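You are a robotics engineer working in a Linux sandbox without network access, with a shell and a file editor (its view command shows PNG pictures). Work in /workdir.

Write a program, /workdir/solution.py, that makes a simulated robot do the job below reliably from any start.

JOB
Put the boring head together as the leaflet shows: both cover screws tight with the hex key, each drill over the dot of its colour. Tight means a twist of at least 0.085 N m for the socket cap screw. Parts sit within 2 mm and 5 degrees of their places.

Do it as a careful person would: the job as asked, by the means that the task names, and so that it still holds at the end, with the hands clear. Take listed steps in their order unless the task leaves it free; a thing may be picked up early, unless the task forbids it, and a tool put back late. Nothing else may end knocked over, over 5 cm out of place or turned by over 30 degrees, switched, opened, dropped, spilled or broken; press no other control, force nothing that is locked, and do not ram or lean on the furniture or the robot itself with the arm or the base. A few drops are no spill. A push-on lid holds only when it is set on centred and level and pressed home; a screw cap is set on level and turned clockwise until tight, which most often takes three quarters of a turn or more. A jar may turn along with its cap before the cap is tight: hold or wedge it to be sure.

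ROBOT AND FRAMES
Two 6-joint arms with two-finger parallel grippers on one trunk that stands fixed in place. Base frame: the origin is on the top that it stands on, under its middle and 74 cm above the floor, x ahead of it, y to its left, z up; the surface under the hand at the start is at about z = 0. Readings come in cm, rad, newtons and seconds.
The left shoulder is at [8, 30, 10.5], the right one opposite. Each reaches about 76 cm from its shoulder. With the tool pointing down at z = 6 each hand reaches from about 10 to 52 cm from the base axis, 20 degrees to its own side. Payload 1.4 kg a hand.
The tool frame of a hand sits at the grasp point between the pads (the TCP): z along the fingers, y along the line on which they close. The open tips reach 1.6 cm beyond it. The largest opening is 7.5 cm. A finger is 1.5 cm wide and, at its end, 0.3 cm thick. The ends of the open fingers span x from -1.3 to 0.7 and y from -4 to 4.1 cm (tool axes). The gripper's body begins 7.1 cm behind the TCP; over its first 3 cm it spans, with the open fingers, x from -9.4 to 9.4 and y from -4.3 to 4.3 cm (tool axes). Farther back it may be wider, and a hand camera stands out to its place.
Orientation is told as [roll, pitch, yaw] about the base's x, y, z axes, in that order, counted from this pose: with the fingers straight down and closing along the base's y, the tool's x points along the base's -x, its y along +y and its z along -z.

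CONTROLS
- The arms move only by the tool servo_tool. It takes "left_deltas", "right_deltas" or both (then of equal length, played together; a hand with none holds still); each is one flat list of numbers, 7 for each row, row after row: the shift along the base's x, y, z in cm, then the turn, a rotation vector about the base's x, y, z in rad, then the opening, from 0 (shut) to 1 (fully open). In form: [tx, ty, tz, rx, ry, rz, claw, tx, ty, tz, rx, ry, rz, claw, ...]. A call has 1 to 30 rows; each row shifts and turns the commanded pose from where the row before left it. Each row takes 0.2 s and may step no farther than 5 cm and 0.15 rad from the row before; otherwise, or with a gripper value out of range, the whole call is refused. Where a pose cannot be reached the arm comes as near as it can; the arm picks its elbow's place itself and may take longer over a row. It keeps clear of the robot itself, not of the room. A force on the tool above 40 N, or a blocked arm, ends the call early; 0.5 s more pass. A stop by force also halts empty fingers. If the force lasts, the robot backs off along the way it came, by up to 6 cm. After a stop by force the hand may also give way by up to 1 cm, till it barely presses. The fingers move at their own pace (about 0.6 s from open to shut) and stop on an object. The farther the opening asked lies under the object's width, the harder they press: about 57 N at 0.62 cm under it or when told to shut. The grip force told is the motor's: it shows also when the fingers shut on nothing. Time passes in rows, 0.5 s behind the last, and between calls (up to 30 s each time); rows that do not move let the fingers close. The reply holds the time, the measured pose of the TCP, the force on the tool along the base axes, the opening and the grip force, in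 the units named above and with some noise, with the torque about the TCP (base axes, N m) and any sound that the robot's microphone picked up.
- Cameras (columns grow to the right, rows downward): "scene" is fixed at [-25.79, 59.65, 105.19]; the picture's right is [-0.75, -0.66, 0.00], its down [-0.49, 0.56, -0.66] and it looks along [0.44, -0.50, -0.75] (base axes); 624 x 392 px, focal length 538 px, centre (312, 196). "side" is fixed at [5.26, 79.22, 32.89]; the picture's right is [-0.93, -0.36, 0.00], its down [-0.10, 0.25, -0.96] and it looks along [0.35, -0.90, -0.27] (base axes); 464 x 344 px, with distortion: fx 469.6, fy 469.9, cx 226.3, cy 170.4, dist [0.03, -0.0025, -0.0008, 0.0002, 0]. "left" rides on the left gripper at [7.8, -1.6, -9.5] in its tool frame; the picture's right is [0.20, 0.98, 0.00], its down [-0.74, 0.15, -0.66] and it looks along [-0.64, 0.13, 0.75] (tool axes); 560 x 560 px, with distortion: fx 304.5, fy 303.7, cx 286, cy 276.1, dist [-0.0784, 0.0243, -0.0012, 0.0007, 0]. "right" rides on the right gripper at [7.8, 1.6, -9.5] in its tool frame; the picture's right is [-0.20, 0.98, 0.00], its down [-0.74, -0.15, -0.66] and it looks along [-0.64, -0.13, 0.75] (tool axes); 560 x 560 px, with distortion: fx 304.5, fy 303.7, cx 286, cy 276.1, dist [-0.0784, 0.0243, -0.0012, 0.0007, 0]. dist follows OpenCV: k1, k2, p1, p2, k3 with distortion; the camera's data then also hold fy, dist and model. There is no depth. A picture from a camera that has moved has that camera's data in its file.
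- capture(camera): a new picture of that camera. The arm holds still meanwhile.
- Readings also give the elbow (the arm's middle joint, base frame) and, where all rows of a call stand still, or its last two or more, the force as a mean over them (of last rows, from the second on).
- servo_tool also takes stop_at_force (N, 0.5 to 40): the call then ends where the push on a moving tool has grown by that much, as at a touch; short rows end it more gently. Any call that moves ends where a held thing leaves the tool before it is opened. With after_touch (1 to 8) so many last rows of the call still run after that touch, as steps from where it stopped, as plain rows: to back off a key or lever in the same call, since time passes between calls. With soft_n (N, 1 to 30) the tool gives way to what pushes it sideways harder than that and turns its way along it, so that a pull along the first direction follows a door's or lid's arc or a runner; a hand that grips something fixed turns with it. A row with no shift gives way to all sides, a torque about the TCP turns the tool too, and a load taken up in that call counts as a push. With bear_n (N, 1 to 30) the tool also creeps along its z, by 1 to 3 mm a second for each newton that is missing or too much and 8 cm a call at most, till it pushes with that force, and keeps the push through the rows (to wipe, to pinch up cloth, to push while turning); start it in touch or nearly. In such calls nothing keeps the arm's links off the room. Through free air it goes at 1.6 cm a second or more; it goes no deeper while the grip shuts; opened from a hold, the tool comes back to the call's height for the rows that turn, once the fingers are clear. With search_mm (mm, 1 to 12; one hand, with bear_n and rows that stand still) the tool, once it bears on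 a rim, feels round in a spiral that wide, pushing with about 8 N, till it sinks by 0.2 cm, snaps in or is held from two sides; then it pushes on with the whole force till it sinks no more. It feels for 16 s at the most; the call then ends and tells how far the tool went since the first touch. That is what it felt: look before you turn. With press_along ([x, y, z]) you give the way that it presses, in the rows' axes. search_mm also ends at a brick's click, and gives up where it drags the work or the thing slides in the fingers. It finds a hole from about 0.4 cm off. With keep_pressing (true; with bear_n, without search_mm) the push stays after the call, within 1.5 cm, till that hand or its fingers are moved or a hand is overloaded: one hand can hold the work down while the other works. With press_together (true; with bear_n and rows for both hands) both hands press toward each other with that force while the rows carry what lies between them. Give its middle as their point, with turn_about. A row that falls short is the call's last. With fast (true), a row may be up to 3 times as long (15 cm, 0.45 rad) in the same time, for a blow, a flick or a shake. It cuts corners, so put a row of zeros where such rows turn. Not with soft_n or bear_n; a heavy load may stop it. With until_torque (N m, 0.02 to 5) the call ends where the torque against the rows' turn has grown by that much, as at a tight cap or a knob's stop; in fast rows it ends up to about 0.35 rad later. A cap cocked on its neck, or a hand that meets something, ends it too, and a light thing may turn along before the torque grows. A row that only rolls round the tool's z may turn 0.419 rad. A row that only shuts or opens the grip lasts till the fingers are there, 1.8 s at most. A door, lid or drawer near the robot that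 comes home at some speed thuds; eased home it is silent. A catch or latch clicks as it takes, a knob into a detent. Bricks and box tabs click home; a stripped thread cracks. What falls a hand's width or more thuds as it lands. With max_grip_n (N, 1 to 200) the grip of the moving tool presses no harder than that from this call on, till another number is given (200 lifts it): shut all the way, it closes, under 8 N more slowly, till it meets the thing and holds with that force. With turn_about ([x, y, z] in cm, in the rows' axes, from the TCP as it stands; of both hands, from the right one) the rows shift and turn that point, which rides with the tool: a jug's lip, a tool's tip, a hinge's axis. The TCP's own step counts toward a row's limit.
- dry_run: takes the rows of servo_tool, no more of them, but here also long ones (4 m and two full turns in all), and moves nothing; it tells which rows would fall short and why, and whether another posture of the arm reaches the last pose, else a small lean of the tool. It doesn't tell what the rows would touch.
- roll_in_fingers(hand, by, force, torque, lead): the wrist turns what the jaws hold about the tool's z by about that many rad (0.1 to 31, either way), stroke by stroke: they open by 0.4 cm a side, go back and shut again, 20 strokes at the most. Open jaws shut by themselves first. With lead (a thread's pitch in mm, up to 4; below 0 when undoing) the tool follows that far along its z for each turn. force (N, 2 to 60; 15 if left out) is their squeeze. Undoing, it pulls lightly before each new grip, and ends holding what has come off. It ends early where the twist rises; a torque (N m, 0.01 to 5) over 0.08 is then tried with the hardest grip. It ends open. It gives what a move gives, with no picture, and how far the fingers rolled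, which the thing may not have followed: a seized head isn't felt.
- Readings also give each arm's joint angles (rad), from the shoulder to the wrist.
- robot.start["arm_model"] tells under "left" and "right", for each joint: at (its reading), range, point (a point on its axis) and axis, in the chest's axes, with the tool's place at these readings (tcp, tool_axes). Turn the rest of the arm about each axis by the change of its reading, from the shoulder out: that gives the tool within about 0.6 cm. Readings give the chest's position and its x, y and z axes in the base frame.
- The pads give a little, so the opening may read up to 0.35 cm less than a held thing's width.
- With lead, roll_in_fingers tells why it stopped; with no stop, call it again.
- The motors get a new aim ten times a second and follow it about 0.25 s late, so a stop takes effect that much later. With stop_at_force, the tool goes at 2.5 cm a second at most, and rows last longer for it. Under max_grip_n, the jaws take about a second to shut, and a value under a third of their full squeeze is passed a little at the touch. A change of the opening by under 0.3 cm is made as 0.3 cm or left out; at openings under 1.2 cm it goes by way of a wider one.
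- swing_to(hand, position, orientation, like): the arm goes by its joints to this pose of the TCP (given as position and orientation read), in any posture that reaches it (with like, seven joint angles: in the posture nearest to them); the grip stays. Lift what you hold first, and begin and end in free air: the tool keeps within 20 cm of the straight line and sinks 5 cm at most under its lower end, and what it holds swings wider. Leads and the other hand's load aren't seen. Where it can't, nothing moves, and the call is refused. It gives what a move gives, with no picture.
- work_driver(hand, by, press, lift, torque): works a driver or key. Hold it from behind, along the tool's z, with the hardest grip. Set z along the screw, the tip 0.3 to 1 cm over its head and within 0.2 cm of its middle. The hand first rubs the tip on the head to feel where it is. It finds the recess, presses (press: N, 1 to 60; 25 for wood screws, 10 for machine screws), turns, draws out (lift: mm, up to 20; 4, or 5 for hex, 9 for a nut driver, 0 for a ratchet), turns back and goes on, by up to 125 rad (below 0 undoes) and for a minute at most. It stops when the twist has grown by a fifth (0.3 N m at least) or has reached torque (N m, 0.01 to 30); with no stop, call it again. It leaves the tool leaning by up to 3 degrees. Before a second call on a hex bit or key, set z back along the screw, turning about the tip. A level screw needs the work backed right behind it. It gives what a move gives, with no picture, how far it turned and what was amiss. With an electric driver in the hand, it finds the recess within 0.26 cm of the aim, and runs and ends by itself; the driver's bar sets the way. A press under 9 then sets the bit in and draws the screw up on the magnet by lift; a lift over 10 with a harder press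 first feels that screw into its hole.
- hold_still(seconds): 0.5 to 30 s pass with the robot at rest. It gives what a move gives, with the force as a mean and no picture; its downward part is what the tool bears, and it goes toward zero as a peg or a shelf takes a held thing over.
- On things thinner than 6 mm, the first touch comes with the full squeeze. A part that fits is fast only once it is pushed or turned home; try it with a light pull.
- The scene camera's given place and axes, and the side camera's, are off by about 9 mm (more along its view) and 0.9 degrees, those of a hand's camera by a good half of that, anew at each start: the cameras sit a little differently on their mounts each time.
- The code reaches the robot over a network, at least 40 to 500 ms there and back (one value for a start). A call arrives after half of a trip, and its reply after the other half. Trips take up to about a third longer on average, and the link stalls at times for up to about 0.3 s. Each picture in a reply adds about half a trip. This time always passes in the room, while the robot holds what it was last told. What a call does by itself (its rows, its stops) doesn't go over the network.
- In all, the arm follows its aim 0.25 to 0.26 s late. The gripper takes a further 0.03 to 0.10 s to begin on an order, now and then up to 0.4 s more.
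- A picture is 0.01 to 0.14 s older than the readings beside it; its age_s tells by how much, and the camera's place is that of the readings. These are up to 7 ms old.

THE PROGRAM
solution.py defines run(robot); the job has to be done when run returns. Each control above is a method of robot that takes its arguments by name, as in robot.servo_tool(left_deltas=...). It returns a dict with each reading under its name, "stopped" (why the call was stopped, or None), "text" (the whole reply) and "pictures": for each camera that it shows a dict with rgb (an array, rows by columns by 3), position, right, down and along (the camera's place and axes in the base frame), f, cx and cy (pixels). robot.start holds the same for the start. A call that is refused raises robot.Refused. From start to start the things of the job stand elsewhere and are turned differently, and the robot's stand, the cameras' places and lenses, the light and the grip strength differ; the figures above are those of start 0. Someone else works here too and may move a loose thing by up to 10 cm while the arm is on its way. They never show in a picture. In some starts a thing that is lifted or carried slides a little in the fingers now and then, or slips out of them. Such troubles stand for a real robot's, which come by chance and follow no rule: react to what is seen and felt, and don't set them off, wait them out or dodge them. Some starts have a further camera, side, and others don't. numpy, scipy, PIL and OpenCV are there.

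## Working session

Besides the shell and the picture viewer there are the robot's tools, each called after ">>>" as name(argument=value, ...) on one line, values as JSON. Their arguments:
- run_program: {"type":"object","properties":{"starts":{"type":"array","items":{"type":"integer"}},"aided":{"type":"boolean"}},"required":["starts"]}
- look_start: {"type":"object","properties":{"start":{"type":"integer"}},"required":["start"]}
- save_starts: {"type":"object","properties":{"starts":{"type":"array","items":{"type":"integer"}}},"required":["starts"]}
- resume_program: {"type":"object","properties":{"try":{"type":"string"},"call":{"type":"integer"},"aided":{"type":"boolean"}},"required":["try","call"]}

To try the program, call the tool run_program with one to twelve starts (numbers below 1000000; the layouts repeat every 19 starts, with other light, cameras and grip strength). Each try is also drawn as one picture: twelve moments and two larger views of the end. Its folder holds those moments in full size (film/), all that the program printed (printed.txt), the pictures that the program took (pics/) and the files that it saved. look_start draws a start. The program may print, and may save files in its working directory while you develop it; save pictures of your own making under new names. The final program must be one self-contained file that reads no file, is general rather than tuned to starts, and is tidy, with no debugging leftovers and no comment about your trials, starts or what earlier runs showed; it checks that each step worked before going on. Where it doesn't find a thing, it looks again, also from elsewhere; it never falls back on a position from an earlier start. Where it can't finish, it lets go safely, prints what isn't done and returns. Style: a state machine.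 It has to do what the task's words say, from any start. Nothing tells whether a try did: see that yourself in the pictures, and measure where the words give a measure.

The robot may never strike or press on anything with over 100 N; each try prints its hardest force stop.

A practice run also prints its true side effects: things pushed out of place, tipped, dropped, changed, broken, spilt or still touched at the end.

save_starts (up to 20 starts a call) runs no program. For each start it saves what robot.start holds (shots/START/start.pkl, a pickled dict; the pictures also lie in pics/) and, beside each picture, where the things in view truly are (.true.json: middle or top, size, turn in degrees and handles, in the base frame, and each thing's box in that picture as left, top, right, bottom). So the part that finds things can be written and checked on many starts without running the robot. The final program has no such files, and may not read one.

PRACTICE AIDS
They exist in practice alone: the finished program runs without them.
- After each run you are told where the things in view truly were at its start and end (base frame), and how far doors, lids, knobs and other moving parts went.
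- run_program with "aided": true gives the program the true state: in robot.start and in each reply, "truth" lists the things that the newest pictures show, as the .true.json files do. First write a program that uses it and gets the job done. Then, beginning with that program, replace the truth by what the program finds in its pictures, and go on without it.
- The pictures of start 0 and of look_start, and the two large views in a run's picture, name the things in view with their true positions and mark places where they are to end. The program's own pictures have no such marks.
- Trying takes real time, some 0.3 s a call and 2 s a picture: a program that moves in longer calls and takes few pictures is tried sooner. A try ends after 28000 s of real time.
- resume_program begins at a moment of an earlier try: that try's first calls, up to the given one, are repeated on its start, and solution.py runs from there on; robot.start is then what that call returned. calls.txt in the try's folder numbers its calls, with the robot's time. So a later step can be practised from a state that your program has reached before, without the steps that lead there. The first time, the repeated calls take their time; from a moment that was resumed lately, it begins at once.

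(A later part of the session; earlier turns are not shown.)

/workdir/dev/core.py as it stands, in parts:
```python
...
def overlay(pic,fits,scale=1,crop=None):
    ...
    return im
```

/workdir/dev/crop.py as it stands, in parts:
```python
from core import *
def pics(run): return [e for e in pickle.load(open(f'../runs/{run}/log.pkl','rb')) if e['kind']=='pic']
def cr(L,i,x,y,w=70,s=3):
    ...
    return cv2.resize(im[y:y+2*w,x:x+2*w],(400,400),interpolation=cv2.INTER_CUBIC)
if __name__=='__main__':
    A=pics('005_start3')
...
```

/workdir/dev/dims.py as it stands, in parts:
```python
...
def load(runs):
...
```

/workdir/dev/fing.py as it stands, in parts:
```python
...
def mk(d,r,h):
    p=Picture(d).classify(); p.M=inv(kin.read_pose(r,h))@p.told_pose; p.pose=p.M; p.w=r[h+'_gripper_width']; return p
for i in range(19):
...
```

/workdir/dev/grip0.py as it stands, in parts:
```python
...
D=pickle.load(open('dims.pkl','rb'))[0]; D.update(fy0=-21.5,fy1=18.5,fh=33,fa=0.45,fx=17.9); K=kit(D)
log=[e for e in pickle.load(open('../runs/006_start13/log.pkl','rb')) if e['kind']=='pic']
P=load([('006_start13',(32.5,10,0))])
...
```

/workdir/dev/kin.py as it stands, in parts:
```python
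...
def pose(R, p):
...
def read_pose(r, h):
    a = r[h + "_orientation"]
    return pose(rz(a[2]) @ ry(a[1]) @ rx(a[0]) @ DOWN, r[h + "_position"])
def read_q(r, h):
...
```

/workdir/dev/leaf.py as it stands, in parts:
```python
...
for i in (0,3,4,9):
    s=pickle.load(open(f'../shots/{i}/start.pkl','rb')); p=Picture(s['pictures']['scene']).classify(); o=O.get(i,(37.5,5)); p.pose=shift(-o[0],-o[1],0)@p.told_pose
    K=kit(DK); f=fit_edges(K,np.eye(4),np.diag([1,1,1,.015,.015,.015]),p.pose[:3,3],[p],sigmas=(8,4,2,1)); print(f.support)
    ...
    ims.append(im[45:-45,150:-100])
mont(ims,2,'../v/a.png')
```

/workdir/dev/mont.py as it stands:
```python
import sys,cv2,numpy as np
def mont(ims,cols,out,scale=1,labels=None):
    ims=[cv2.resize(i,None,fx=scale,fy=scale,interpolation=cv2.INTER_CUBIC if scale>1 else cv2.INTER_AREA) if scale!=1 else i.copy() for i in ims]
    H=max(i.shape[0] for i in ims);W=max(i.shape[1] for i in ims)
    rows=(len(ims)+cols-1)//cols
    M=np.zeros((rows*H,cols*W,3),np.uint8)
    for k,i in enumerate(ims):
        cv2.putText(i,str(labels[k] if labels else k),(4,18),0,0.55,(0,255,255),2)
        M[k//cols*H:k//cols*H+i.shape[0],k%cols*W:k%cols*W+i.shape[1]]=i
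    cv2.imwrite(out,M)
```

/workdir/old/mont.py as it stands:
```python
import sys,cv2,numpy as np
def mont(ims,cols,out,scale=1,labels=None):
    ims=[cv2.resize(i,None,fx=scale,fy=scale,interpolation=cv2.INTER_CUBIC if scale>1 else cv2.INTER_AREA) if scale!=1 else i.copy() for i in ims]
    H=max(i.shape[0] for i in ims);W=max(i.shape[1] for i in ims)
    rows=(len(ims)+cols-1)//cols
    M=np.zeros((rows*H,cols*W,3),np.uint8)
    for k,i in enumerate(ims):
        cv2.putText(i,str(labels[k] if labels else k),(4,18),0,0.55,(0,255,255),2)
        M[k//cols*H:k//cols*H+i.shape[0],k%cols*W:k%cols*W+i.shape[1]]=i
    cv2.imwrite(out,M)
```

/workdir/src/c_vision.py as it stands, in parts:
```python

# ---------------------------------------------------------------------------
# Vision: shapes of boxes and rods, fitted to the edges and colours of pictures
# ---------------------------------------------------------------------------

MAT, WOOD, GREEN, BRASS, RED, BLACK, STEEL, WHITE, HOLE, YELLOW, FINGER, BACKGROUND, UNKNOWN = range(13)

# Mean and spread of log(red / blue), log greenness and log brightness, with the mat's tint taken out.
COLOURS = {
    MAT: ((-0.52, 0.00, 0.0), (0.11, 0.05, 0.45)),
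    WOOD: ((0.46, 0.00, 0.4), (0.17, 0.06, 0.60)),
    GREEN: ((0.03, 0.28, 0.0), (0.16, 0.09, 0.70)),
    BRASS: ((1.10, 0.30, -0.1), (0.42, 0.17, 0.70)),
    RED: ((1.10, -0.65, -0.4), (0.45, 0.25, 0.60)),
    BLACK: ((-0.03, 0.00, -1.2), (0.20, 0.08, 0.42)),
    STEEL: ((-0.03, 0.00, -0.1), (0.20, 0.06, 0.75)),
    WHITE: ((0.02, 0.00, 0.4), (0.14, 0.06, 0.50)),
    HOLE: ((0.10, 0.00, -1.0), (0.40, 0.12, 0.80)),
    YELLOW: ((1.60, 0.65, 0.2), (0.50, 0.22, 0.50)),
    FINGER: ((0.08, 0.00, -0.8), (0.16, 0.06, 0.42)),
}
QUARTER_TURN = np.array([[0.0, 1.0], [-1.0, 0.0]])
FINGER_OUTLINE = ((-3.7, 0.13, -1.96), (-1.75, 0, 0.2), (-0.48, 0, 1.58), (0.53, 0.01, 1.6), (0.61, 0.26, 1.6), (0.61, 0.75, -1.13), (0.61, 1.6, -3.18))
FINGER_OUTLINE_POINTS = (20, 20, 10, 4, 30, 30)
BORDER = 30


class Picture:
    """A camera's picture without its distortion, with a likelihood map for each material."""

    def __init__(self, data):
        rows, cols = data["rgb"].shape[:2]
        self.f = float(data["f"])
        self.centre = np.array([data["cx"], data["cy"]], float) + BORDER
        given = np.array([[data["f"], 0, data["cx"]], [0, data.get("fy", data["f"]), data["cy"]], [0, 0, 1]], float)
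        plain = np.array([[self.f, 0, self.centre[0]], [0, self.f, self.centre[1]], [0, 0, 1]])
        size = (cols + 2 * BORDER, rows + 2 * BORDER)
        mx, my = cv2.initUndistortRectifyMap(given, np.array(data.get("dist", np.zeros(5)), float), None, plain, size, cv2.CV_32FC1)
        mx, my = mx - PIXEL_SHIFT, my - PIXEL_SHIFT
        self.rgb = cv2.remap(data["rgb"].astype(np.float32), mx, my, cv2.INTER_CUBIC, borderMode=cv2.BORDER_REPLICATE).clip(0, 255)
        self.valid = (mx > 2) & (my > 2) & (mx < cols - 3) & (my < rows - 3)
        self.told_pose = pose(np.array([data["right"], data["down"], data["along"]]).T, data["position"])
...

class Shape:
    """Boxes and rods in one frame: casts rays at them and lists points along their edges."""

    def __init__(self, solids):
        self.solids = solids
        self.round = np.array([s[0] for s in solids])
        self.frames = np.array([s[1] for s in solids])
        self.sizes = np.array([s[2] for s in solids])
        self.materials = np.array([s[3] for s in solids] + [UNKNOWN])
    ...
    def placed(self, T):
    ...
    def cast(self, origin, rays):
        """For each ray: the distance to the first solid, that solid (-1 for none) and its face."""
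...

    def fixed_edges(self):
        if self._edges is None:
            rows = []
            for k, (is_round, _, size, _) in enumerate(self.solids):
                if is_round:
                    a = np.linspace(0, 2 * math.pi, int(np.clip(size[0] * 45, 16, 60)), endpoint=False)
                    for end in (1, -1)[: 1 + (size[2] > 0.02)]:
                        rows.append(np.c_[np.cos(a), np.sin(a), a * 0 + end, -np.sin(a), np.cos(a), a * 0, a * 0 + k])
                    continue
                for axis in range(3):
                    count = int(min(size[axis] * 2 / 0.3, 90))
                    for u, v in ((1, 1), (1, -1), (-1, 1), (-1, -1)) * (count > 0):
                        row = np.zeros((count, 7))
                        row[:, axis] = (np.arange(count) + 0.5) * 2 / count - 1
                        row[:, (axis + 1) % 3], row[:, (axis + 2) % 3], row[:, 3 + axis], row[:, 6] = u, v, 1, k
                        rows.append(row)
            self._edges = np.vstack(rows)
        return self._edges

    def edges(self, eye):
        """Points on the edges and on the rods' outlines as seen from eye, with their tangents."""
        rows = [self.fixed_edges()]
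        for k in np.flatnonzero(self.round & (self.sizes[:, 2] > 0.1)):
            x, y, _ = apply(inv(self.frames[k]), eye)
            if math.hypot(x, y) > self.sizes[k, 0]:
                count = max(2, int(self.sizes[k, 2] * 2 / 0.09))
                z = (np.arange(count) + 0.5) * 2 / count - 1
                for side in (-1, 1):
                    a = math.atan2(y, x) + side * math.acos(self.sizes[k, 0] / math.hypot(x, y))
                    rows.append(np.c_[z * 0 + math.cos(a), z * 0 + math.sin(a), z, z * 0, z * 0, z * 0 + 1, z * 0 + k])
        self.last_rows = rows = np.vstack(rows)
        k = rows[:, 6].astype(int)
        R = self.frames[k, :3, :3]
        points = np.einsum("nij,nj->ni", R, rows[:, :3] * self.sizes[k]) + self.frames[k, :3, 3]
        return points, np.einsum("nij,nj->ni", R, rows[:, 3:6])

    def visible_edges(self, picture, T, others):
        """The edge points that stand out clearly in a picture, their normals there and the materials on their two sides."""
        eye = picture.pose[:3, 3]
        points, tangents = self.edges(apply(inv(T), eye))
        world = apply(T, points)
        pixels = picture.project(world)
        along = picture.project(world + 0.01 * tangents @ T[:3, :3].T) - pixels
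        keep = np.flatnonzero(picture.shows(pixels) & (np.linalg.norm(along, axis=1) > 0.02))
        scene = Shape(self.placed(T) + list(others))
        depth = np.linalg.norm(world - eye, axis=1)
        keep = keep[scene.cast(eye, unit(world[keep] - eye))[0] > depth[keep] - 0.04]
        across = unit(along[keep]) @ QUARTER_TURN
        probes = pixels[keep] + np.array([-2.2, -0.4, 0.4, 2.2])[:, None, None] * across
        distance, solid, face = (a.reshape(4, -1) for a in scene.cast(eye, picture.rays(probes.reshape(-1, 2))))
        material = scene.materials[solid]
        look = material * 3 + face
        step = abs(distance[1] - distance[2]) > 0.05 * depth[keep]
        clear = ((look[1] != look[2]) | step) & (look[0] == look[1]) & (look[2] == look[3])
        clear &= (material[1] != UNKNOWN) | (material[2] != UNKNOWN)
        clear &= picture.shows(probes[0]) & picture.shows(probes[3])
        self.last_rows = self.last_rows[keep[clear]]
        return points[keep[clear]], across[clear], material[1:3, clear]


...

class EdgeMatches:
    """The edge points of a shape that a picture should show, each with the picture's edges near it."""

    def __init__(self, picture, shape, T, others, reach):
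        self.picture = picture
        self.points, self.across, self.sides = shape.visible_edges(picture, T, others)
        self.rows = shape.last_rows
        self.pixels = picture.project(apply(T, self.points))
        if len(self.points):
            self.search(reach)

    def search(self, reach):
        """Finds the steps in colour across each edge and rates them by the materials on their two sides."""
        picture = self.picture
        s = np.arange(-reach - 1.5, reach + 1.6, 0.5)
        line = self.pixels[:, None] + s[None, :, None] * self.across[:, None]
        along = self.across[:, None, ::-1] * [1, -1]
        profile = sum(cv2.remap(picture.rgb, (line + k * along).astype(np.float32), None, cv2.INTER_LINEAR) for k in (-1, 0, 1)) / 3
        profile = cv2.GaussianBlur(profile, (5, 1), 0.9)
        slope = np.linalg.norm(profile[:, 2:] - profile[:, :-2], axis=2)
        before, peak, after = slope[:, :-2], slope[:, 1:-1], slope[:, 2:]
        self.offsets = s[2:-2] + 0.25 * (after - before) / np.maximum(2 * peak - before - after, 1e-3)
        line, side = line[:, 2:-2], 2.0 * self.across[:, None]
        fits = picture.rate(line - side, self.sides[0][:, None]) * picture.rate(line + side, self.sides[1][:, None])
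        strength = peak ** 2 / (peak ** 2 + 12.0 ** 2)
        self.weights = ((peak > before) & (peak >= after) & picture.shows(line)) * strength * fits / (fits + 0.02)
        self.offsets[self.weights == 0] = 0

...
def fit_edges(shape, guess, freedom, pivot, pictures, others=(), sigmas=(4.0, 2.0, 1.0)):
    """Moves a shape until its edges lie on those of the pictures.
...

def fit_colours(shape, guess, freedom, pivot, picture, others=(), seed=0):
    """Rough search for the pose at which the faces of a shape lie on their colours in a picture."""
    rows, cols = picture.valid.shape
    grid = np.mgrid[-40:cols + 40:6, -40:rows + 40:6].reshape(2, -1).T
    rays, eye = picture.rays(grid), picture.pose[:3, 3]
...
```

View /workdir/v/a.png

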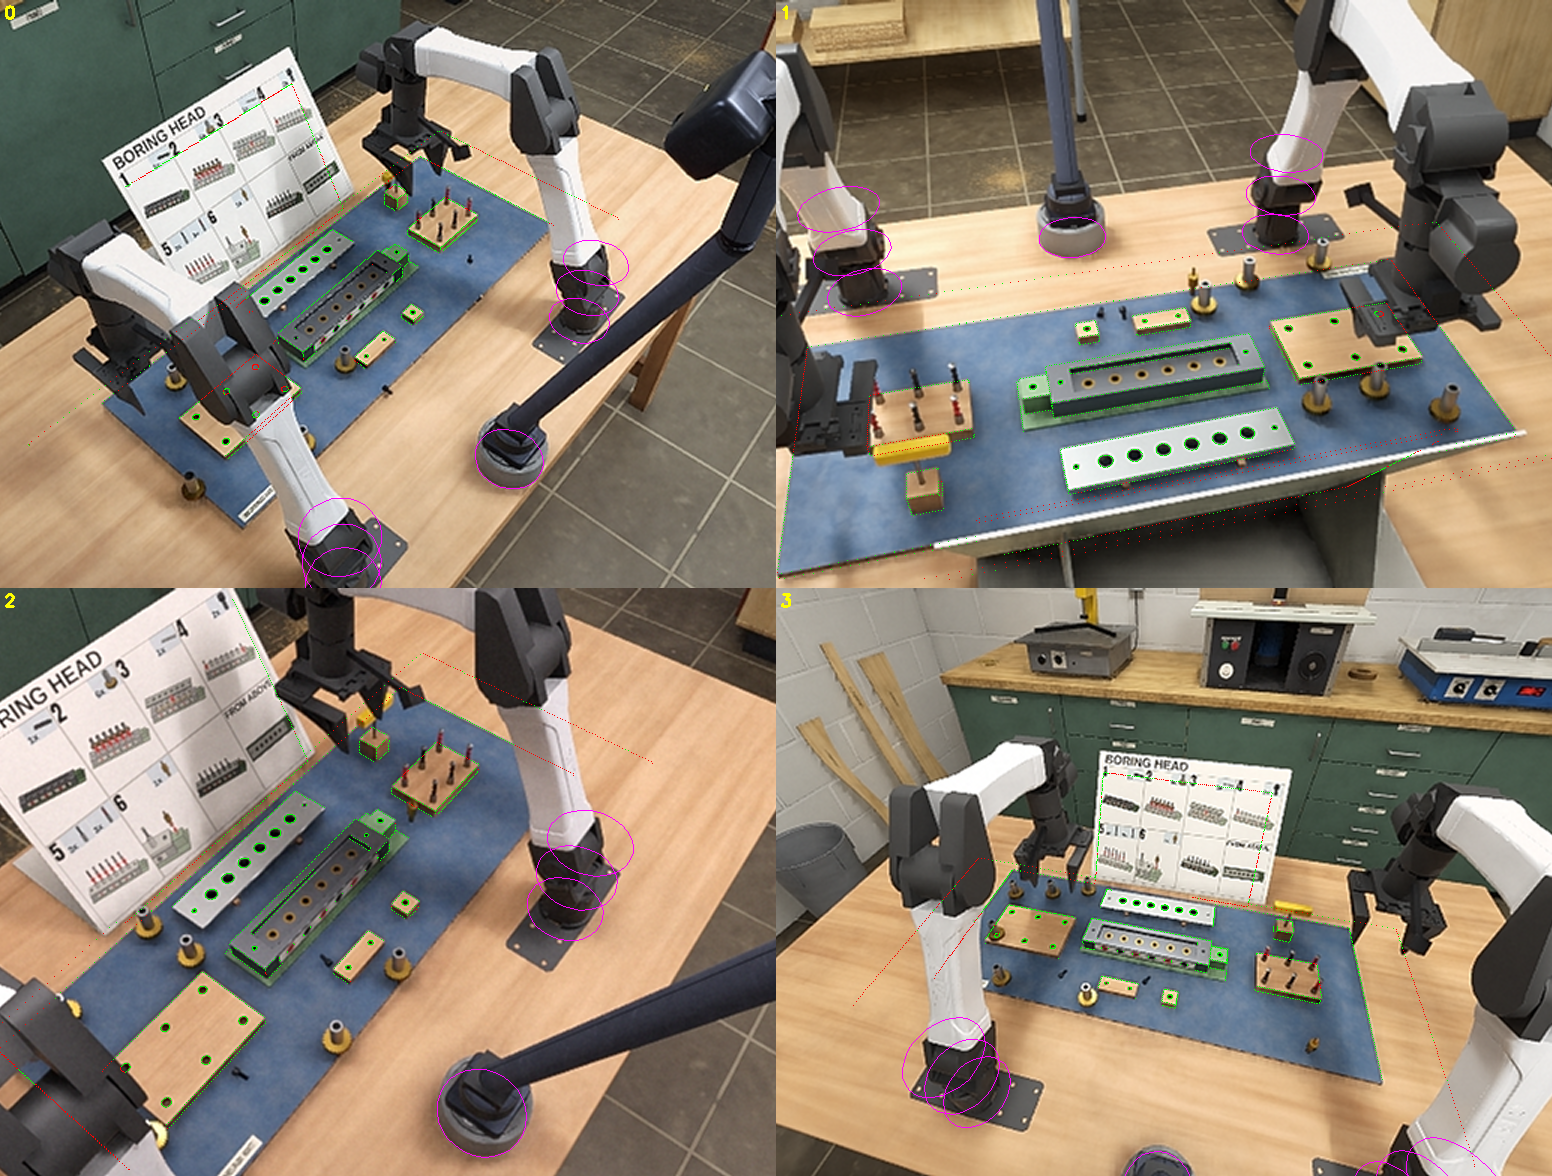

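```bash
cd /workdir; cat > src/a_geometry.py <<'E'
import math
from dataclasses import dataclass, field
from enum import Enum, auto

import cv2
import numpy as np
from scipy.spatial import ConvexHull
from scipy.spatial.transform import Rotation

# ---------------------------------------------------------------------------
# Poses: 4 x 4 matrices or stacks of them, in cm and rad
# ---------------------------------------------------------------------------

UP = np.array([0.0, 0.0, 1.0])


def about(axis, a):
    a = np.asarray(a, float)
    i, j = (axis + 1) % 3, (axis + 2) % 3
    T = np.zeros(a.shape + (4, 4))
    T[..., axis, axis] = T[..., 3, 3] = 1
    T[..., i, i] = T[..., j, j] = np.cos(a)
    T[..., j, i], T[..., i, j] = np.sin(a), -np.sin(a)
    return T


def rx(a):
    return about(0, a)


def ry(a):
    return about(1, a)


def rz(a):
    return about(2, a)


def shift(x=0.0, y=0.0, z=0.0):
    T = rz(np.zeros(np.broadcast(x, y, z).shape))
    T[..., 0, 3], T[..., 1, 3], T[..., 2, 3] = x, y, z
    return T


def shift_by(vector):
    return shift(*np.moveaxis(np.asarray(vector, float), -1, 0))


def turn_by(vector):
    vector = np.array(vector, float)
    T = rz(np.zeros(vector.shape[:-1]))
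    T[..., :3, :3] = Rotation.from_rotvec(vector.reshape(-1, 3)).as_matrix().reshape(vector.shape + (3,))
    return T


def rotvec(T):
    return Rotation.from_matrix(T[..., :3, :3].reshape(-1, 3, 3)).as_rotvec().reshape(T.shape[:-2] + (3,))


def inv(T):
    return np.linalg.inv(T)


def apply(T, points):
    points = np.asarray(points, float)
    if points.ndim == 1:
        return T[..., :3, :3] @ points + T[..., :3, 3]
    return points @ np.swapaxes(T[..., :3, :3], -1, -2) + T[..., None, :3, 3]


def norm(v):
    return np.linalg.norm(v, axis=-1)


def unit(v):
    return v / (norm(v)[..., None] + 1e-12)


def angle(a, b):
    return np.arccos(np.clip((unit(a) * unit(b)).sum(-1), -1, 1))


def turn_onto(a, b):
    """The smallest rotation that takes the direction a to the direction b."""
    return turn_by(unit(np.cross(a, b)) * angle(a, b))


def twisted(T, twist, pivot):
    """T shifted by twist[:3] and turned by twist[3:] about the point pivot."""
    return shift_by(pivot + twist[..., :3]) @ turn_by(twist[..., 3:]) @ shift_by(-pivot) @ T


def difference(A, B):
    """The twist about the origin of the pose B that takes it to the pose A."""
    return np.concatenate([A[..., :3, 3] - B[..., :3, 3], rotvec(A @ inv(B))], -1)


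def spreads(shifts, turns, frame=np.eye(4)):
    """Twists along and about the axes of a frame, as columns, each one standard deviation long."""
    return np.kron(np.eye(2), frame[:3, :3]) * np.r_[np.broadcast_to(shifts, 3), np.broadcast_to(turns, 3)]


E
cat > src/b_arm.py <<'E'
# ---------------------------------------------------------------------------
# The arms: kinematics in the frame of the first joint, and their errors
# ---------------------------------------------------------------------------

SHOULDERS = {"left": shift(6.0, 30.0, 10.51), "right": shift(6.0, -30.0, 10.51)}
SHOULDER_OFFSET, UPPER_ARM, FOREARM, FOREARM_BEND, WRIST_LINK = 2.0, 26.4, 25.23, 0.24, 7.4
WRIST_IN_TOOL = np.array([-4.4, 0.0, -16.62])
JOINTS_LOW = np.array([-2.5, -1.536, 0.45, -1.536, -1.536, -2.059])
JOINTS_HIGH = np.array([2.5, 2.059, 3.054, 1.536, 1.536, 2.059])
DOWN = ry(math.pi)


def wrist_frame(q):
    upper = q[..., 1]
    fore = upper + q[..., 2] - FOREARM_BEND
    pitch = upper + q[..., 2] + q[..., 3] - math.pi
    out = SHOULDER_OFFSET + UPPER_ARM * np.sin(upper) + FOREARM * np.sin(fore) - WRIST_LINK * np.sin(pitch)
    up = UPPER_ARM * np.cos(upper) + FOREARM * np.cos(fore) - WRIST_LINK * np.cos(pitch)
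    return rz(q[..., 0]) @ shift(out, 0, up) @ ry(pitch)


def forward(q):
    return wrist_frame(q) @ rx(q[..., 4]) @ rz(q[..., 5]) @ DOWN @ shift_by(-WRIST_IN_TOOL)


def inverse(T):
    """The joint angles for tool poses. Out of reach, the elbow comes out straight, beyond its range."""
    wrist = apply(T, WRIST_IN_TOOL)
    azimuth = np.arctan2(wrist[..., 1], wrist[..., 0])
    M = rz(-azimuth) @ T @ DOWN
    pitch = np.arctan2(M[..., 0, 2], M[..., 2, 2])
    out = norm(wrist[..., :2]) - SHOULDER_OFFSET + WRIST_LINK * np.sin(pitch)
    up = wrist[..., 2] + WRIST_LINK * np.cos(pitch)
    elbow = np.arccos(np.clip((out ** 2 + up ** 2 - UPPER_ARM ** 2 - FOREARM ** 2) / (2 * UPPER_ARM * FOREARM), -1, 1))
    upper = np.arctan2(out, up) - np.arctan2(FOREARM * np.sin(elbow), UPPER_ARM + FOREARM * np.cos(elbow))
    elbow = elbow + FOREARM_BEND
    return np.stack([azimuth, upper, elbow, pitch + math.pi - upper - elbow,
                     -np.arcsin(np.clip(M[..., 1, 2], -1, 1)), np.arctan2(M[..., 1, 0], M[..., 1, 1])], -1)


def joint_margin(q):
    return np.minimum(q - JOINTS_LOW, JOINTS_HIGH - q).min(-1)


class Calibration:
    """Where a tool truly is in the kit's frame for the joint angles read, learnt from the pictures of its camera."""

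    BASE, TOOL, OFFSET, GAIN, SAG, PLAY = (slice(6 * k, 6 * k + 6) for k in range(6))
    SPREAD = np.r_[2.0, 2.0, 1.0, 0.02, 0.02, 0.03, [0.15] * 3, [0.01] * 3, 0.02, 0.03, 0.03, 0.05, 0.05, 0.05,
                   [0.012] * 6, [0.01] * 6, [0.002] * 6]
    MIDDLE = np.array([0.0, 0.5, 1.5, 0.9, 0.0, 0.0])
    UNEXPLAINED = 0.0012

    def __init__(self, shoulder, mount):
        self.shoulder, self.mount = shoulder, mount
        self.values, self.covariance = np.zeros(36), np.diag(self.SPREAD ** 2)
        self.sights = []
        self.last_joints, self.last_error = np.zeros(6), np.zeros(6)

    def joint_error(self, q, ways, values):
        """Offsets, gains, bending under the arm's weight, and play, which goes by the ways the joints last moved."""
        upper, fore, pitch = np.moveaxis(np.cumsum(q[..., 1:4], -1), -1, 0)
        levers = np.stack([np.sin(upper), np.sin(fore - FOREARM_BEND), np.sin(pitch)], -1)
        sag = values[..., self.SAG] * levers[..., [0, 1, 2, 1, 2, 2]]
        bends = np.stack([0 * sag[..., 0], sag[..., :3].sum(-1), sag[..., 3:5].sum(-1), sag[..., 5]] + [0 * sag[..., 0]] * 2, -1)
        return values[..., self.OFFSET] + values[..., self.GAIN] * (q - self.MIDDLE) + bends + values[..., self.PLAY] * ways

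    def local_error(self, q):
        return self.last_error * np.exp(-((q - self.last_joints) ** 2).sum(-1, keepdims=True) / 0.5 ** 2)

    def ends(self, values):
        base, tool = values[..., self.BASE], values[..., self.TOOL]
        return self.shoulder @ shift_by(base[..., :3]) @ turn_by(base[..., 3:]), shift_by(tool[..., :3]) @ turn_by(tool[..., 3:])

    def tool(self, q, ways=0.0):
        base, tip = self.ends(self.values)
        return base @ forward(q + self.joint_error(q, ways, self.values) + self.local_error(q)) @ tip

    def wrist(self, q):
        return self.ends(self.values)[0] @ wrist_frame(q + self.joint_error(q, 0.0, self.values))

    def joints(self, T, ways=0.0):
        """The joint angles to be read with the tool at T."""
        base, tip = self.ends(self.values)
        q = true = inverse(inv(base) @ T @ inv(tip))
        for _ in range(3):
            q = true - self.joint_error(q, ways, self.values) - self.local_error(q)
        return q

    def cameras(self, q, ways):
        """The camera poses for rows of joint angles, and their Jacobians by the values."""
        values = (self.values + np.vstack([np.zeros(36), np.eye(36) * 1e-4]))[:, None]
        base, tip = self.ends(values)
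        poses = base @ forward(q + self.joint_error(q, ways, values)) @ tip @ self.mount
        return poses[0], difference(poses[1:], poses[0]).transpose(1, 2, 0) / 1e-4

    def scatter(self, J):
        by_joints = J[..., self.OFFSET] * self.UNEXPLAINED
        return by_joints @ np.swapaxes(by_joints, -1, -2) + spreads(0.02, 0.0005) ** 2

    def uncertainty(self, q, ways):
        J = self.cameras(q[None], ways[None])[1][0]
        return J @ self.covariance @ J.T + self.scatter(J)

    def learn(self, q, ways, camera, covariance):
        self.sights.append((q, ways, camera, covariance))
        joints, ways, seen, noise = (np.array(column) for column in zip(*self.sights))
        for _ in range(3 if len(self.sights) < 5 else 2):
            poses, J = self.cameras(joints, ways)
            gaps = difference(seen, poses)
            weights = inv(noise + self.scatter(J))
            if len(self.sights) >= 5:
                weights /= np.maximum(1, np.einsum("ni,nij,nj->n", gaps, weights, gaps) / 15)[:, None, None]
            weighted = np.swapaxes(J, 1, 2) @ weights
            self.covariance = inv((weighted @ J).sum(0) + np.diag(self.SPREAD ** -2))
            step = self.covariance @ (np.einsum("nij,nj->i", weighted, gaps) - self.values / self.SPREAD ** 2)
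            self.values = self.values + step
        by_joints = J[-1][:, self.OFFSET]
        self.last_joints = q
        self.last_error = np.linalg.solve(by_joints.T @ inv(covariance) @ by_joints + np.eye(6) / 0.003 ** 2,
                                          by_joints.T @ inv(covariance) @ (gaps[-1] - J[-1] @ step))


E
python - <<'E'
import re
s=open('/workdir/src/c_vision.py').read()
old=open('/workdir/old/src1/c_vision.py').read()
head='''# ---------------------------------------------------------------------------
# Vision: shapes of boxes and rods, fitted to the edges and colours of pictures
# ---------------------------------------------------------------------------

MAT, WOOD, GREEN, BRASS, RED, BLACK, STEEL, WHITE, HOLE, YELLOW, FINGER, BACKGROUND, DOT, UNKNOWN = range(14)

# Mean and spread of log(red / blue), log greenness and log brightness, with the mat's tint taken out.
COLOURS = {
    MAT: ((-0.52, 0.00, 0.0), (0.11, 0.05, 0.45)),
    WOOD: ((0.46, 0.00, 0.4), (0.17, 0.06, 0.60)),
    GREEN: ((0.03, 0.28, 0.0), (0.16, 0.09, 0.70)),
    BRASS: ((1.10, 0.30, -0.1), (0.42, 0.17, 0.70)),
    RED: ((1.10, -0.65, -0.4), (0.45, 0.25, 0.60)),
    BLACK: ((-0.03, 0.00, -1.2), (0.20, 0.08, 0.42)),
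    STEEL: ((-0.03, 0.00, -0.1), (0.20, 0.06, 0.75)),
    WHITE: ((0.02, 0.00, 0.4), (0.14, 0.06, 0.50)),
    HOLE: ((0.10, 0.00, -1.0), (0.40, 0.12, 0.80)),
    YELLOW: ((1.60, 0.65, 0.2), (0.50, 0.22, 0.50)),
    FINGER: ((0.08, 0.00, -0.8), (0.16, 0.06, 0.42)),
}
QUARTER_TURN = np.array([[0.0, 1.0], [-1.0, 0.0]])
BORDER = 30
FAR = 1e4


class Picture:
    """A camera's picture without its distortion, with a likelihood map for each material."""

    def __init__(self, data, usual_tint=None):
        rows, cols = data["rgb"].shape[:2]
        self.f = float(data["f"])
        self.centre = np.array([data["cx"], data["cy"]], float) + BORDER
        given = np.array([[data["f"], 0, data["cx"]], [0, data.get("fy", data["f"]), data["cy"]], [0, 0, 1]], float)
        plain = np.array([[self.f, 0, self.centre[0]], [0, self.f, self.centre[1]], [0, 0, 1]])
        size = (cols + 2 * BORDER, rows + 2 * BORDER)
        mx, my = cv2.initUndistortRectifyMap(given, np.array(data.get("dist", np.zeros(5)), float), None, plain, size, cv2.CV_32FC1)
        self.rgb = cv2.remap(data["rgb"].astype(np.float32), mx - 0.5, my - 0.5, cv2.INTER_CUBIC, borderMode=cv2.BORDER_REPLICATE).clip(0, 255)
        # How far each pixel sees: nothing outside the frame, and no farther than the fingers where they are in the way.
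        self.sight = np.where((mx > 2) & (my > 2) & (mx < cols - 2) & (my < rows - 2), FAR, 0).astype(np.float32)
        axes = np.array([data["right"], data["down"], data["along"]]).T
        self.pose = shift_by(data["position"]) @ turn_by(rotvec(axes))
        self.classify(usual_tint)

    def classify(self, usual_tint):
        """Takes the tint from the mat where enough of it shows, and rates every pixel for each material."""
        r, g, b = cv2.split(np.log(cv2.GaussianBlur(self.rgb, (0, 0), 0.7) + 12))
        colour = np.array([r - b, g - (r + b) / 2, (r + g + b) / 3])
        coarse = colour[:, ::4, ::4][:, self.sight[::4, ::4] > 0]
        mat = coarse[:, (coarse[0] < -0.3) & (abs(coarse[1]) < 0.15) & (coarse[2] > 4.0)]
        if mat.shape[1] > (20 if usual_tint is None else 300):
            self.tint = np.median(mat, 1) - COLOURS[MAT][0]
        else:
            self.tint = np.array([0, 0, 4.8]) if usual_tint is None else usual_tint
        self.likelihood = np.full((UNKNOWN + 1,) + r.shape, 0.5, np.float32)
        for material, (mean, spread) in COLOURS.items():
            off = 1 + sum(np.square((c - float(m)) / s) for c, m, s in zip(colour, mean + self.tint, spread)) / 8
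            self.likelihood[material] = 1 / (off * off * off)
        self.likelihood[BACKGROUND] = np.square(np.square(1 - self.likelihood[FINGER]))
        self.likelihood[DOT] = np.maximum(self.likelihood[RED], self.likelihood[BLACK])

    @property
    def eye(self):
        return self.pose[:3, 3]

    def project(self, points):
        local = apply(inv(self.pose), points)
        return local[..., :2] / np.maximum(local[..., 2:], 1e-3) * self.f + self.centre

    def rays(self, pixels):
        flat = (np.asarray(pixels, float) - self.centre) / self.f
        return unit(np.concatenate([flat, np.ones(flat.shape[:-1] + (1,))], -1)) @ self.pose[:3, :3].T

    def on_plane(self, pixels, height):
        rays = self.rays(pixels)
        return self.eye + rays * ((height - self.eye[2]) / np.minimum(rays[..., 2], -1e-3))[..., None]

    def index(self, pixels):
        rows, cols = self.sight.shape
        return np.rint(pixels[..., 1].clip(0, rows - 1)).astype(int), np.rint(pixels[..., 0].clip(0, cols - 1)).astype(int)

    def shows(self, pixels, distance):
        return self.sight[self.index(pixels)] > distance

    def rate(self, pixels, materials):
        return self.likelihood[(materials,) + self.index(pixels)]


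def box(x, y, z, material):
    ranges = np.array([x, y, z], float)
    return False, shift(*ranges.mean(1)), np.diff(ranges)[:, 0] / 2, material


def rod(radius, z0, z1, material):
    return True, shift(z=(z0 + z1) / 2), np.array([radius, radius, (z1 - z0) / 2]), material


def disc(radius, centre, material, facing=np.eye(4), layer=1):
    """A round mark or the mouth of a hole, lying on a face."""
    return True, shift(*centre) @ facing, np.array([radius, radius, 0.002 * layer]), material


'''
shape=old[old.index('class Shape:'):old.index('    def visible_edges')]
shape=shape.replace('1e4','FAR').replace('self.last_rows = rows = np.vstack(rows)','rows = np.vstack(rows)')
shape=shape.replace('''    def fixed_edges(self):''','''    def distance(self, points, limit):
        """How far points are from the nearest solid, up to a limit; below zero inside it."""
        flat = points.reshape(-1, 3)
        nearest = np.full(len(flat), float(limit))
        x, y, z = np.ascontiguousarray(flat.T)
        for is_round, frame, size, _ in self.solids:
            if size.min() < 0.02:
                continue
            centre, reach = frame[:3, 3], abs(frame[:3, :3]) @ size + limit
            near = np.flatnonzero(abs(y - centre[1]) < reach[1])
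            near = near[(abs(x[near] - centre[0]) < reach[0]) & (abs(z[near] - centre[2]) < reach[2])]
            if len(near):
                local = abs((flat[near] - centre) @ frame[:3, :3])
                if is_round:
                    local = np.c_[np.hypot(local[:, 0], local[:, 1]), local[:, 2]]
                beyond = local - size[-local.shape[1]:]
                nearest[near] = np.minimum(nearest[near], norm(np.maximum(beyond, 0)) + np.minimum(beyond.max(1), 0))
        return nearest.reshape(points.shape[:-1])

    def fixed_edges(self):''')
rest='''    def visible_edges(self, picture, T, others):
        """The edge points that stand out clearly in a picture, their normals there and the materials on their two sides."""
        eye = picture.eye
        points, tangents = self.edges(apply(inv(T), eye))
        world = apply(T, points)
        pixels, depth = picture.project(world), norm(world - eye)
        along = picture.project(world + 0.01 * tangents @ T[:3, :3].T) - pixels
        keep = np.flatnonzero(picture.shows(pixels, depth) & (norm(along) > 0.02))
        scene = Shape(self.placed(T) + list(others))
        keep = keep[scene.cast(eye, unit(world[keep] - eye))[0] > depth[keep] - 0.04]
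        across = unit(along[keep]) @ QUARTER_TURN
        probes = pixels[keep] + np.array([-2.2, -0.4, 0.4, 2.2])[:, None, None] * across
        distance, solid, face = (a.reshape(4, -1) for a in scene.cast(eye, picture.rays(probes.reshape(-1, 2))))
        material = np.where(picture.shows(probes, distance - 1), scene.materials[solid], FINGER)
        look = np.where(material == FINGER, -1, material * 3 + face)
        step = abs(distance[1] - distance[2]) > 0.05 * depth[keep]
        clear = ((look[1] != look[2]) | step) & (look[0] == look[1]) & (look[2] == look[3])
        clear &= (material[1] != UNKNOWN) | (material[2] != UNKNOWN)
        clear &= picture.shows(probes[0], depth[keep]) & picture.shows(probes[3], depth[keep])
        return points[keep[clear]], across[clear], material[1:3, clear]


'''
em=old[old.index('class EdgeMatches:'):old.index('def fit_colours')]
em=em.replace('        self.rows = shape.last_rows\n','').replace('picture.shows(line)','picture.shows(line, 0)').replace('np.linalg.norm(profile[:, 2:] - profile[:, :-2], axis=2)','norm(profile[:, 2:] - profile[:, :-2])')
fc='''def fit_colours(shape, guess, freedom, pivot, picture, others=()):
    """Rough search for the pose at which the faces of a shape lie on their colours in a picture."""
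    rows, cols = picture.sight.shape
    rays, eye = picture.rays(np.mgrid[-40:cols + 40:6, -40:rows + 40:6].reshape(2, -1).T), picture.eye
    scene = Shape(shape.placed(guess) + list(others))
    distance, solid, _ = scene.cast(eye, rays)
    keep = (solid < len(shape.solids)) & (scene.materials[solid] != UNKNOWN)
    points, materials = (eye + rays * distance[:, None])[keep], scene.materials[solid[keep]]
    if len(points) < 50:
        return guess
    random = np.random.default_rng(0)
    keep = random.random(len(points)) < np.where(materials <= WOOD, 600, 250) / np.bincount(materials)[materials]
    points, materials = points[keep], materials[keep]
    rating = np.where(picture.sight < FAR, np.float32(-0.15), np.minimum(np.log((picture.likelihood + 0.03) * 5), 0))
    for layer in rating:
        layer[:] = cv2.GaussianBlur(layer, (0, 0), 2.0)
    mean, spread = np.zeros(freedom.shape[1]), np.eye(freedom.shape[1])
    for _ in range(16):
        trials = random.multivariate_normal(mean, spread, 400)
        pixels = picture.project(apply(twisted(np.eye(4), trials @ freedom.T, pivot), points))
        scores = rating[(materials,) + picture.index(pixels)].sum(1) - 1.5 * (trials ** 2).sum(1)
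        best = trials[np.argsort(scores)[-50:]]
        spread = 0.85 * (best - mean).T @ (best - mean) / len(best) + 0.15 * spread
        mean = best.mean(0)
    return twisted(guess, freedom @ mean, pivot)


'''
open('/workdir/src/c_vision.py','w').write(head+shape+rest+em+fc)
E
cat > src/d_things.py <<'E'
# ---------------------------------------------------------------------------
# The kit, in its own frame: the origin is on the table under the middle of the housing
# ---------------------------------------------------------------------------

MAT_X, MAT_Y, MAT_TOP = (-16.0, 16.0), (-41.5, 38.4), 0.9
POCKET_FLOOR, BODY_TOP, COVER_THICKNESS = 3.14, 4.1, 0.8
BUSHINGS = [8.0 - 3.2 * k for k in range(6)]
SCREW_HOLES = [11.2, -11.2]
PIN_HOLE = -14.4
DOTS = np.array([(-2.9, y, 2.8) for y in BUSHINGS])
SPINDLE_RACK = [(x, y) for x in (-4.6, 2.0) for y in (18.6, 24.8, 31.0)]
DRILL_RACK = [(x, y) for x in (-3.0, 2.0) for y in (-23.0, -27.4, -31.8)]
SCREW_BLOCK = [(-10.0, 1.0), (-10.0, 5.5)]
PIN_BLOCK, KEY_BLOCK = (-10.0, -6.5), (10.5, -27.0)
COVER_STRIPS = shift(10.8, 0.0, 1.8)


def kit_shape():
    def block(at, half_x, half_y, top):
        return box((at[0] - half_x, at[0] + half_x), (at[1] - half_y, at[1] + half_y), (MAT_TOP, top), WOOD)

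    solids = [
        box((-36, 40), (-62, 62), (-4, 0), WOOD),
        box(MAT_X, MAT_Y, (0, MAT_TOP), WOOD), box(MAT_X, MAT_Y, (MAT_TOP, MAT_TOP + 0.01), MAT),
        box((-3.76, 3.76), (-16.17, 13.13), (MAT_TOP, 1.4), GREEN), box((-1.58, 1.58), (-15.78, -12.6), (1.4, BODY_TOP), GREEN),
        box((-2.9, 2.9), (-12.6, 12.6), (1.4, POCKET_FLOOR), STEEL), box((-2.902, -2.9), (-10.03, 10.03), (1.87, 3.73), WHITE),
        block((-1.3, 24.8), 5.1, 8.0, 2.1), block((-0.5, -27.4), 3.8, 5.7, 2.5), block(KEY_BLOCK, 1.6, 1.6, 3.9),
        block(PIN_BLOCK, 1.3, 1.3, 2.3), block((-10.0, 3.25), 1.3, 3.55, 2.1),
        disc(0.41, (0, PIN_HOLE, BODY_TOP), HOLE), disc(0.45, (*PIN_BLOCK, 2.3), HOLE)]
    for side in (-1, 1):
        solids += [box(sorted((1.9 * side, 2.9 * side)), (-12.6, 12.6), (POCKET_FLOOR, BODY_TOP), STEEL),
                   box((-1.9, 1.9), sorted((9.9 * side, 12.6 * side)), (POCKET_FLOOR, BODY_TOP), STEEL),
                   block((10.8, 6.25 * side), 3.2, 0.4, 1.8)]
    for y, dot in zip(BUSHINGS, DOTS):
        solids += [disc(0.75, (0, y, POCKET_FLOOR), BRASS), disc(0.48, (0, y, POCKET_FLOOR), HOLE, layer=2),
                   disc(0.69, dot, DOT, ry(math.pi / 2), layer=2)]
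    solids += [disc(0.29, (0, y, BODY_TOP), HOLE) for y in SCREW_HOLES]
    solids += [disc(0.53, (*at, 2.1), HOLE) for at in SPINDLE_RACK] + [disc(0.33, (*at, 2.1), HOLE) for at in SCREW_BLOCK]
    return Shape(solids)


KIT = kit_shape()
LEAFLET = Shape([box((0, 0.4), (-21.6, 18.6), (0, 32), WHITE)]).placed(shift(17.8) @ ry(0.46))
ROBOT_FEET = (Shape([rod(5.5, 0, 70, FINGER)]).solids
              + [solid for y in (-30, 30) for solid in Shape([rod(5.0, 0, 14, FINGER), box((-4, 4), (-10.5, 10.5), (0, 0.6), FINGER)]).placed(shift(6, y))])


def ground_under(point):
    return 20.0 - float(KIT.cast(np.r_[point[:2], 20.0], -UP[None])[0].clip(0, 20)[0])


@dataclass(eq=False)
class Kind:
    """A kind of part. Its frame has the origin at the middle of its foot and z up its axis, as it stands in its place."""
    name: str
    count: int
    shape: Shape
    colour: int         # the material by which it is spotted
    tilts: tuple        # the tilts of its axis at which it can rest on a flat top
    sockets: list       # the poses in which the racks hold it
    hold: float         # where along its axis the fingers take it
    width: float        # its width there
    pads: tuple         # the points between the fingers, as x and z of the tool, that may meet this place
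    is_round: bool = True

    def resting(self, tilt, heading, place):
        """Its pose at rest on a top, with its middle over a place."""
        T = rz(heading) @ ry(tilt)
        points = apply(T, self.shape.edges(UP)[0])
        middle = apply(T, self.middle)
        return shift(place[0] - middle[0], place[1] - middle[1], place[2] - points[:, 2].min()) @ T

    @property
    def length(self):
        return float((self.shape.frames[:, 2, 3] + self.shape.sizes[:, 2]).max())

    @property
    def middle(self):
        return UP * self.length / 2


def drill_kind(name, colour):
    shape = Shape([rod(0.49, 0, 2.55, STEEL), rod(0.34, 2.55, 5.25, colour), rod(0.39, 5.25, 5.45, STEEL), rod(0.08, 5.45, 5.7, STEEL)])
    return Kind(name, 3, shape, colour, (0, 1.6), [shift(*at, 1.2) for at in DRILL_RACK], 4.4, 0.8, ((0, 0.3), (0, 1.15)))


SPINDLE = Kind(
    "spindle", 6, Shape([rod(0.49, 0, 1.08, STEEL), rod(1.64, 1.08, 1.84, BRASS), rod(0.785, 1.84, 5.2, STEEL), disc(0.49, (0, 0, 5.2), HOLE)]),
    BRASS, (0, 0.78, 1.78), [shift(*at, 1.1) for at in SPINDLE_RACK], 3.9, 1.57, ((0, 0.3), (0, 0.9)))
COVER = Kind(
    "cover", 1, Shape([box((-2.72, 2.72), (-12.5, 12.5), (0, COVER_THICKNESS), STEEL)]
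                      + [disc(0.81, (0, y, COVER_THICKNESS), HOLE) for y in BUSHINGS] + [disc(0.3, (0, y, COVER_THICKNESS), HOLE) for y in SCREW_HOLES]),
    STEEL, (0,), [COVER_STRIPS], 0.45, 5.44, ((0, 1.25), (0.3, 1.25)), is_round=False)
SCREW = Kind(
    "screw", 2, Shape([rod(0.29, 0, 1.4, BLACK), rod(0.49, 1.4, 2.0, BLACK)]),
    BLACK, (1.4, 0.7, math.pi), [shift(*at, 0.9) for at in SCREW_BLOCK], 1.7, 1.0, ((0, 1.25), (0.3, 1.35), (-0.3, 1.35)))
KEY = Kind(
    "key", 1, Shape([rod(0.26, 0, 7.45, STEEL), box((-0.76, 0.76), (-3.52, 3.52), (7.45, 8.92), YELLOW)]),
    YELLOW, (1.48,), [shift(*KEY_BLOCK, 1.1)], 8.2, 1.6, ((-0.8, -1.0), (0, 0)), is_round=False)
RED_DRILL, BLACK_DRILL = drill_kind("red drill", RED), drill_kind("black drill", BLACK)
PIN = Kind(
    "index pin", 1, Shape([rod(0.375, 0, 1.83, BRASS), rod(0.68, 1.83, 3.45, BRASS), rod(0.22, 3.45, 4.9, BRASS)]),
    BRASS, (0, 1.42, 1.85), [shift(*PIN_BLOCK, 0.9)], 2.75, 1.36, ((0, 0.9), (0, 1.1)))
KINDS = (SPINDLE, COVER, SCREW, KEY, RED_DRILL, BLACK_DRILL, PIN)


@dataclass(eq=False)
class Part:
    kind: Kind
    pose: np.ndarray
    seated: bool = False

    @property
    def solids(self):
        return self.kind.shape.placed(self.pose)

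    @property
    def middle(self):
        return apply(self.pose, self.kind.middle)


# ---------------------------------------------------------------------------
# The gripper, in the tool frame; a finger's y counts outward from its inner face
# ---------------------------------------------------------------------------

# Cross-sections of a finger from its tip to its root: z, x of its front and back edges, x of its ridge, and its thickness there.
FINGER_SECTIONS = ((1.6, 0.55, -0.48, 0.6, 0.26), (0.2, 0.7, -1.75, 0.6, 0.5), (-1.96, 0.95, -3.7, 0.6, 1.1),
                   (-3.6, 1.15, -6.0, 0.6, 1.85), (-5.3, 1.3, -10.5, 0.6, 3.0))
FINGER_OUTLINE = np.array([(-3.7, 0.13, -1.96), (-1.75, 0, 0.2), (-0.48, 0, 1.58), (0.53, 0.01, 1.6),
                           (0.61, 0.26, 1.6), (0.61, 0.75, -1.13), (0.61, 1.6, -3.18)])
FINGER_OUTLINE_POINTS = (20, 20, 10, 4, 30, 30)
FINGER_CORNERS = np.array([[(front, 0, z), (ridge, thick, z), (back, 0.15 + thick * 0.25, z), (back, 0, z)]
                           for z, front, back, ridge, thick in FINGER_SECTIONS])
WRIST_BALLS = np.array([(3.5, 0, 0, 4.0), (7.0, 0, 0, 4.0), (0, 0, 7.4, 5.0), (0, 0, 0, 4.5)])


def both_fingers(points, width):
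    points = points + (0, width / 2, 0)
    return np.array([points, points * (1, -1, 1)])


def finger_skin():
    """Points on a finger's surface, closer together toward its tip, each with the berth that it should be given."""
    rows = []
    for lower, upper, spacing in zip(FINGER_CORNERS, FINGER_CORNERS[1:], (0.45, 0.7, 1.0, 1.3)):
        for ring in np.linspace(lower, upper, math.ceil((lower[0, 2] - upper[0, 2]) / spacing), endpoint=False):
            for a, b in zip(ring, np.roll(ring, -1, 0)):
                rows.extend(np.linspace(a, b, math.ceil(norm(b - a) / spacing), endpoint=False))
    points = np.array(rows)
    return points, np.interp(-points[:, 2], (-1.6, 0, 5), (0, 0.08, 0.5))


FINGER_SKIN, FINGER_BERTH = finger_skin()


def gripper_balls(width, mount):
    """Balls, as rows of x, y, z and radius, that cover the fingers, the gripper's body and its camera."""
    fingers = np.c_[both_fingers(FINGER_SKIN, width).reshape(-1, 3), np.tile(FINGER_BERTH, 2)]
    rail = [(x, y, -6.6, 1.7) for x in np.linspace(-10, 0.3, 6) for y in np.linspace(-1, 1, 6) * max(4.3, width / 2 + 2)]
    motor = [(-4.4, 0, z, 3.8) for z in (-10, -13)]
    camera = [(*point, 2.1) for point in np.linspace((0, 0, -9.5), mount[:3, 3] + (0.7, 0, -0.8), 5)]
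    return np.vstack([fingers, rail, motor, camera])


def hide_behind_gripper(picture, width):
    """Shortens the sight of a picture, whose pose is in the tool frame, where the gripper is in the way."""
    rows, cols = picture.sight.shape
    rays = picture.rays(np.moveaxis(np.mgrid[0.5:rows:2, 0.5:cols:2][::-1], 0, -1)).astype(np.float32)
    sight = np.full(rays.shape[:2], FAR, np.float32)
    pieces = [both_fingers(FINGER_CORNERS[k:k + 2].reshape(-1, 3), width) for k in range(len(FINGER_CORNERS) - 1)]
    body = np.array([(x, y, z) for x in (-11, 1.4) for y in (-8, 8) for z in (-8, -5.0)])
    for corners in [finger for pair in pieces for finger in pair] + [body]:
        pixels = picture.project(corners) / 2
        (u0, v0), (u1, v1) = pixels.min(0).clip(0).astype(int), pixels.max(0).clip(0, FAR).astype(int) + 2
        planes = ConvexHull(corners).equations
        toward = rays[v0:v1, u0:u1] @ planes[:, :3].T + 1e-9
        meets = -(planes[:, :3] @ picture.eye + planes[:, 3]) / toward
        enter, leave = np.where(toward < 0, meets, 0).max(-1), np.where(toward > 0, meets, FAR).min(-1)
        sight[v0:v1, u0:u1] = np.minimum(sight[v0:v1, u0:u1], np.where(enter < leave, enter, FAR))
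    sight = cv2.resize(cv2.erode(sight, np.ones((3, 3))), (cols, rows), interpolation=cv2.INTER_NEAREST)
    picture.sight = np.minimum(picture.sight, sight)


class FingerOutline:
    """The edges of the two fingers that the hand's own camera sees against the background."""

    def __init__(self, width):
        steps = np.concatenate([k + (np.arange(n) + 0.5) / n for k, n in enumerate(FINGER_OUTLINE_POINTS)])
        k = steps.astype(int)
        tangents = FINGER_OUTLINE[k + 1] - FINGER_OUTLINE[k]
        self.points = both_fingers(FINGER_OUTLINE[k] + tangents * (steps - k)[:, None], width).reshape(-1, 3)
        self.tangents = np.vstack([tangents, tangents * (-1, 1, -1)])

    def visible_edges(self, picture, T, others):
        world = apply(T, self.points)
        along = picture.project(world + 0.01 * self.tangents @ T[:3, :3].T) - picture.project(world)
        return self.points, unit(along) @ QUARTER_TURN, np.array([[BACKGROUND], [FINGER]]).repeat(len(world), 1)


E
cd dev; cat > t1.py <<'E'
from core import *
O={0:(37.5,-5),3:(32.5,5),18:(32.5,5),4:(32.5,-10),5:(37.5,0),7:(32.5,-5),9:(37.5,10),10:(32.5,10),13:(32.5,10),15:(32.5,10),16:(37.5,-5)}
def read_pose(r,h):
    a=r[h+'_orientation']; return shift_by(r[h+'_position'])@rz(a[2])@ry(a[1])@rx(a[0])@DOWN
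if __name__=='__main__':
    ims=[]; print(len(FINGER_SKIN))
    run='006_start13'; s=pickle.load(open('../shots/13/start.pkl','rb'))
    L=[e for e in pickle.load(open(f'../runs/{run}/log.pkl','rb')) if e['kind']=='pic']
    for i in (5,7,9,11):
        e=L[i]; h=e['h']; p0=Picture(s['pictures'][h]); p0.pose=inv(read_pose(s,h))@p0.pose
        f=fit_edges(FingerOutline(7.5),np.eye(4),spreads(.4,.007),p0.eye,[p0],sigmas=(16,8,4,2,1)); M=inv(f.pose)@p0.pose
        t=time.time(); p=Picture(e['pic']); t1=time.time(); p.pose=M; hide_behind_gripper(p,e['r'][h+'_gripper_width']); print(f.support,np.sqrt(np.diag(f.covariance))*100,t1-t,time.time()-t1)
        im=(255*(p.rgb[:,:,::-1]/255)**0.6).astype(np.uint8).copy(); m=(p.sight<FAR).astype(np.uint8); im[cv2.dilate(m,np.ones((2,2)))!=m]=(0,0,255); ims.append(im[200:])
    for i in (0,4,9,12):
        s=pickle.load(open(f'../shots/{i}/start.pkl','rb')); p=Picture(s['pictures']['scene']); o=O.get(i,(37.5,5)); p.pose=shift(-o[0],-o[1],0)@p.pose
        f=fit_edges(KIT,np.eye(4),spreads(1,.015),p.eye,[p],sigmas=(8,4,2,1)); im=overlay(p,[f],1); p.pose=inv(f.pose)@p.pose
        for q in p.project(Shape(LEAFLET).edges(UP)[0]): cv2.circle(im,tuple(np.rint(q).astype(int)),0,(255,0,255))
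        ims.append(im[:420,:620])
    mont(ims,3,'../v/a.png')
E
python t1.py
```

```text
152
0.8504567552328419 [3.63 6.94 3.68 0.31 0.37 0.43] 0.032143354415893555 0.012672901153564453
0.8504567552328419 [3.63 6.94 3.68 0.31 0.37 0.43] 0.02176046371459961 0.009888887405395508
0.8591804804989979 [3.25 6.85 3.27 0.31 0.34 0.41] 0.018266916275024414 0.010993242263793945
0.8591804804989979 [3.25 6.85 3.27 0.31 0.34 0.41] 0.01728534698486328 0.010271549224853516
```

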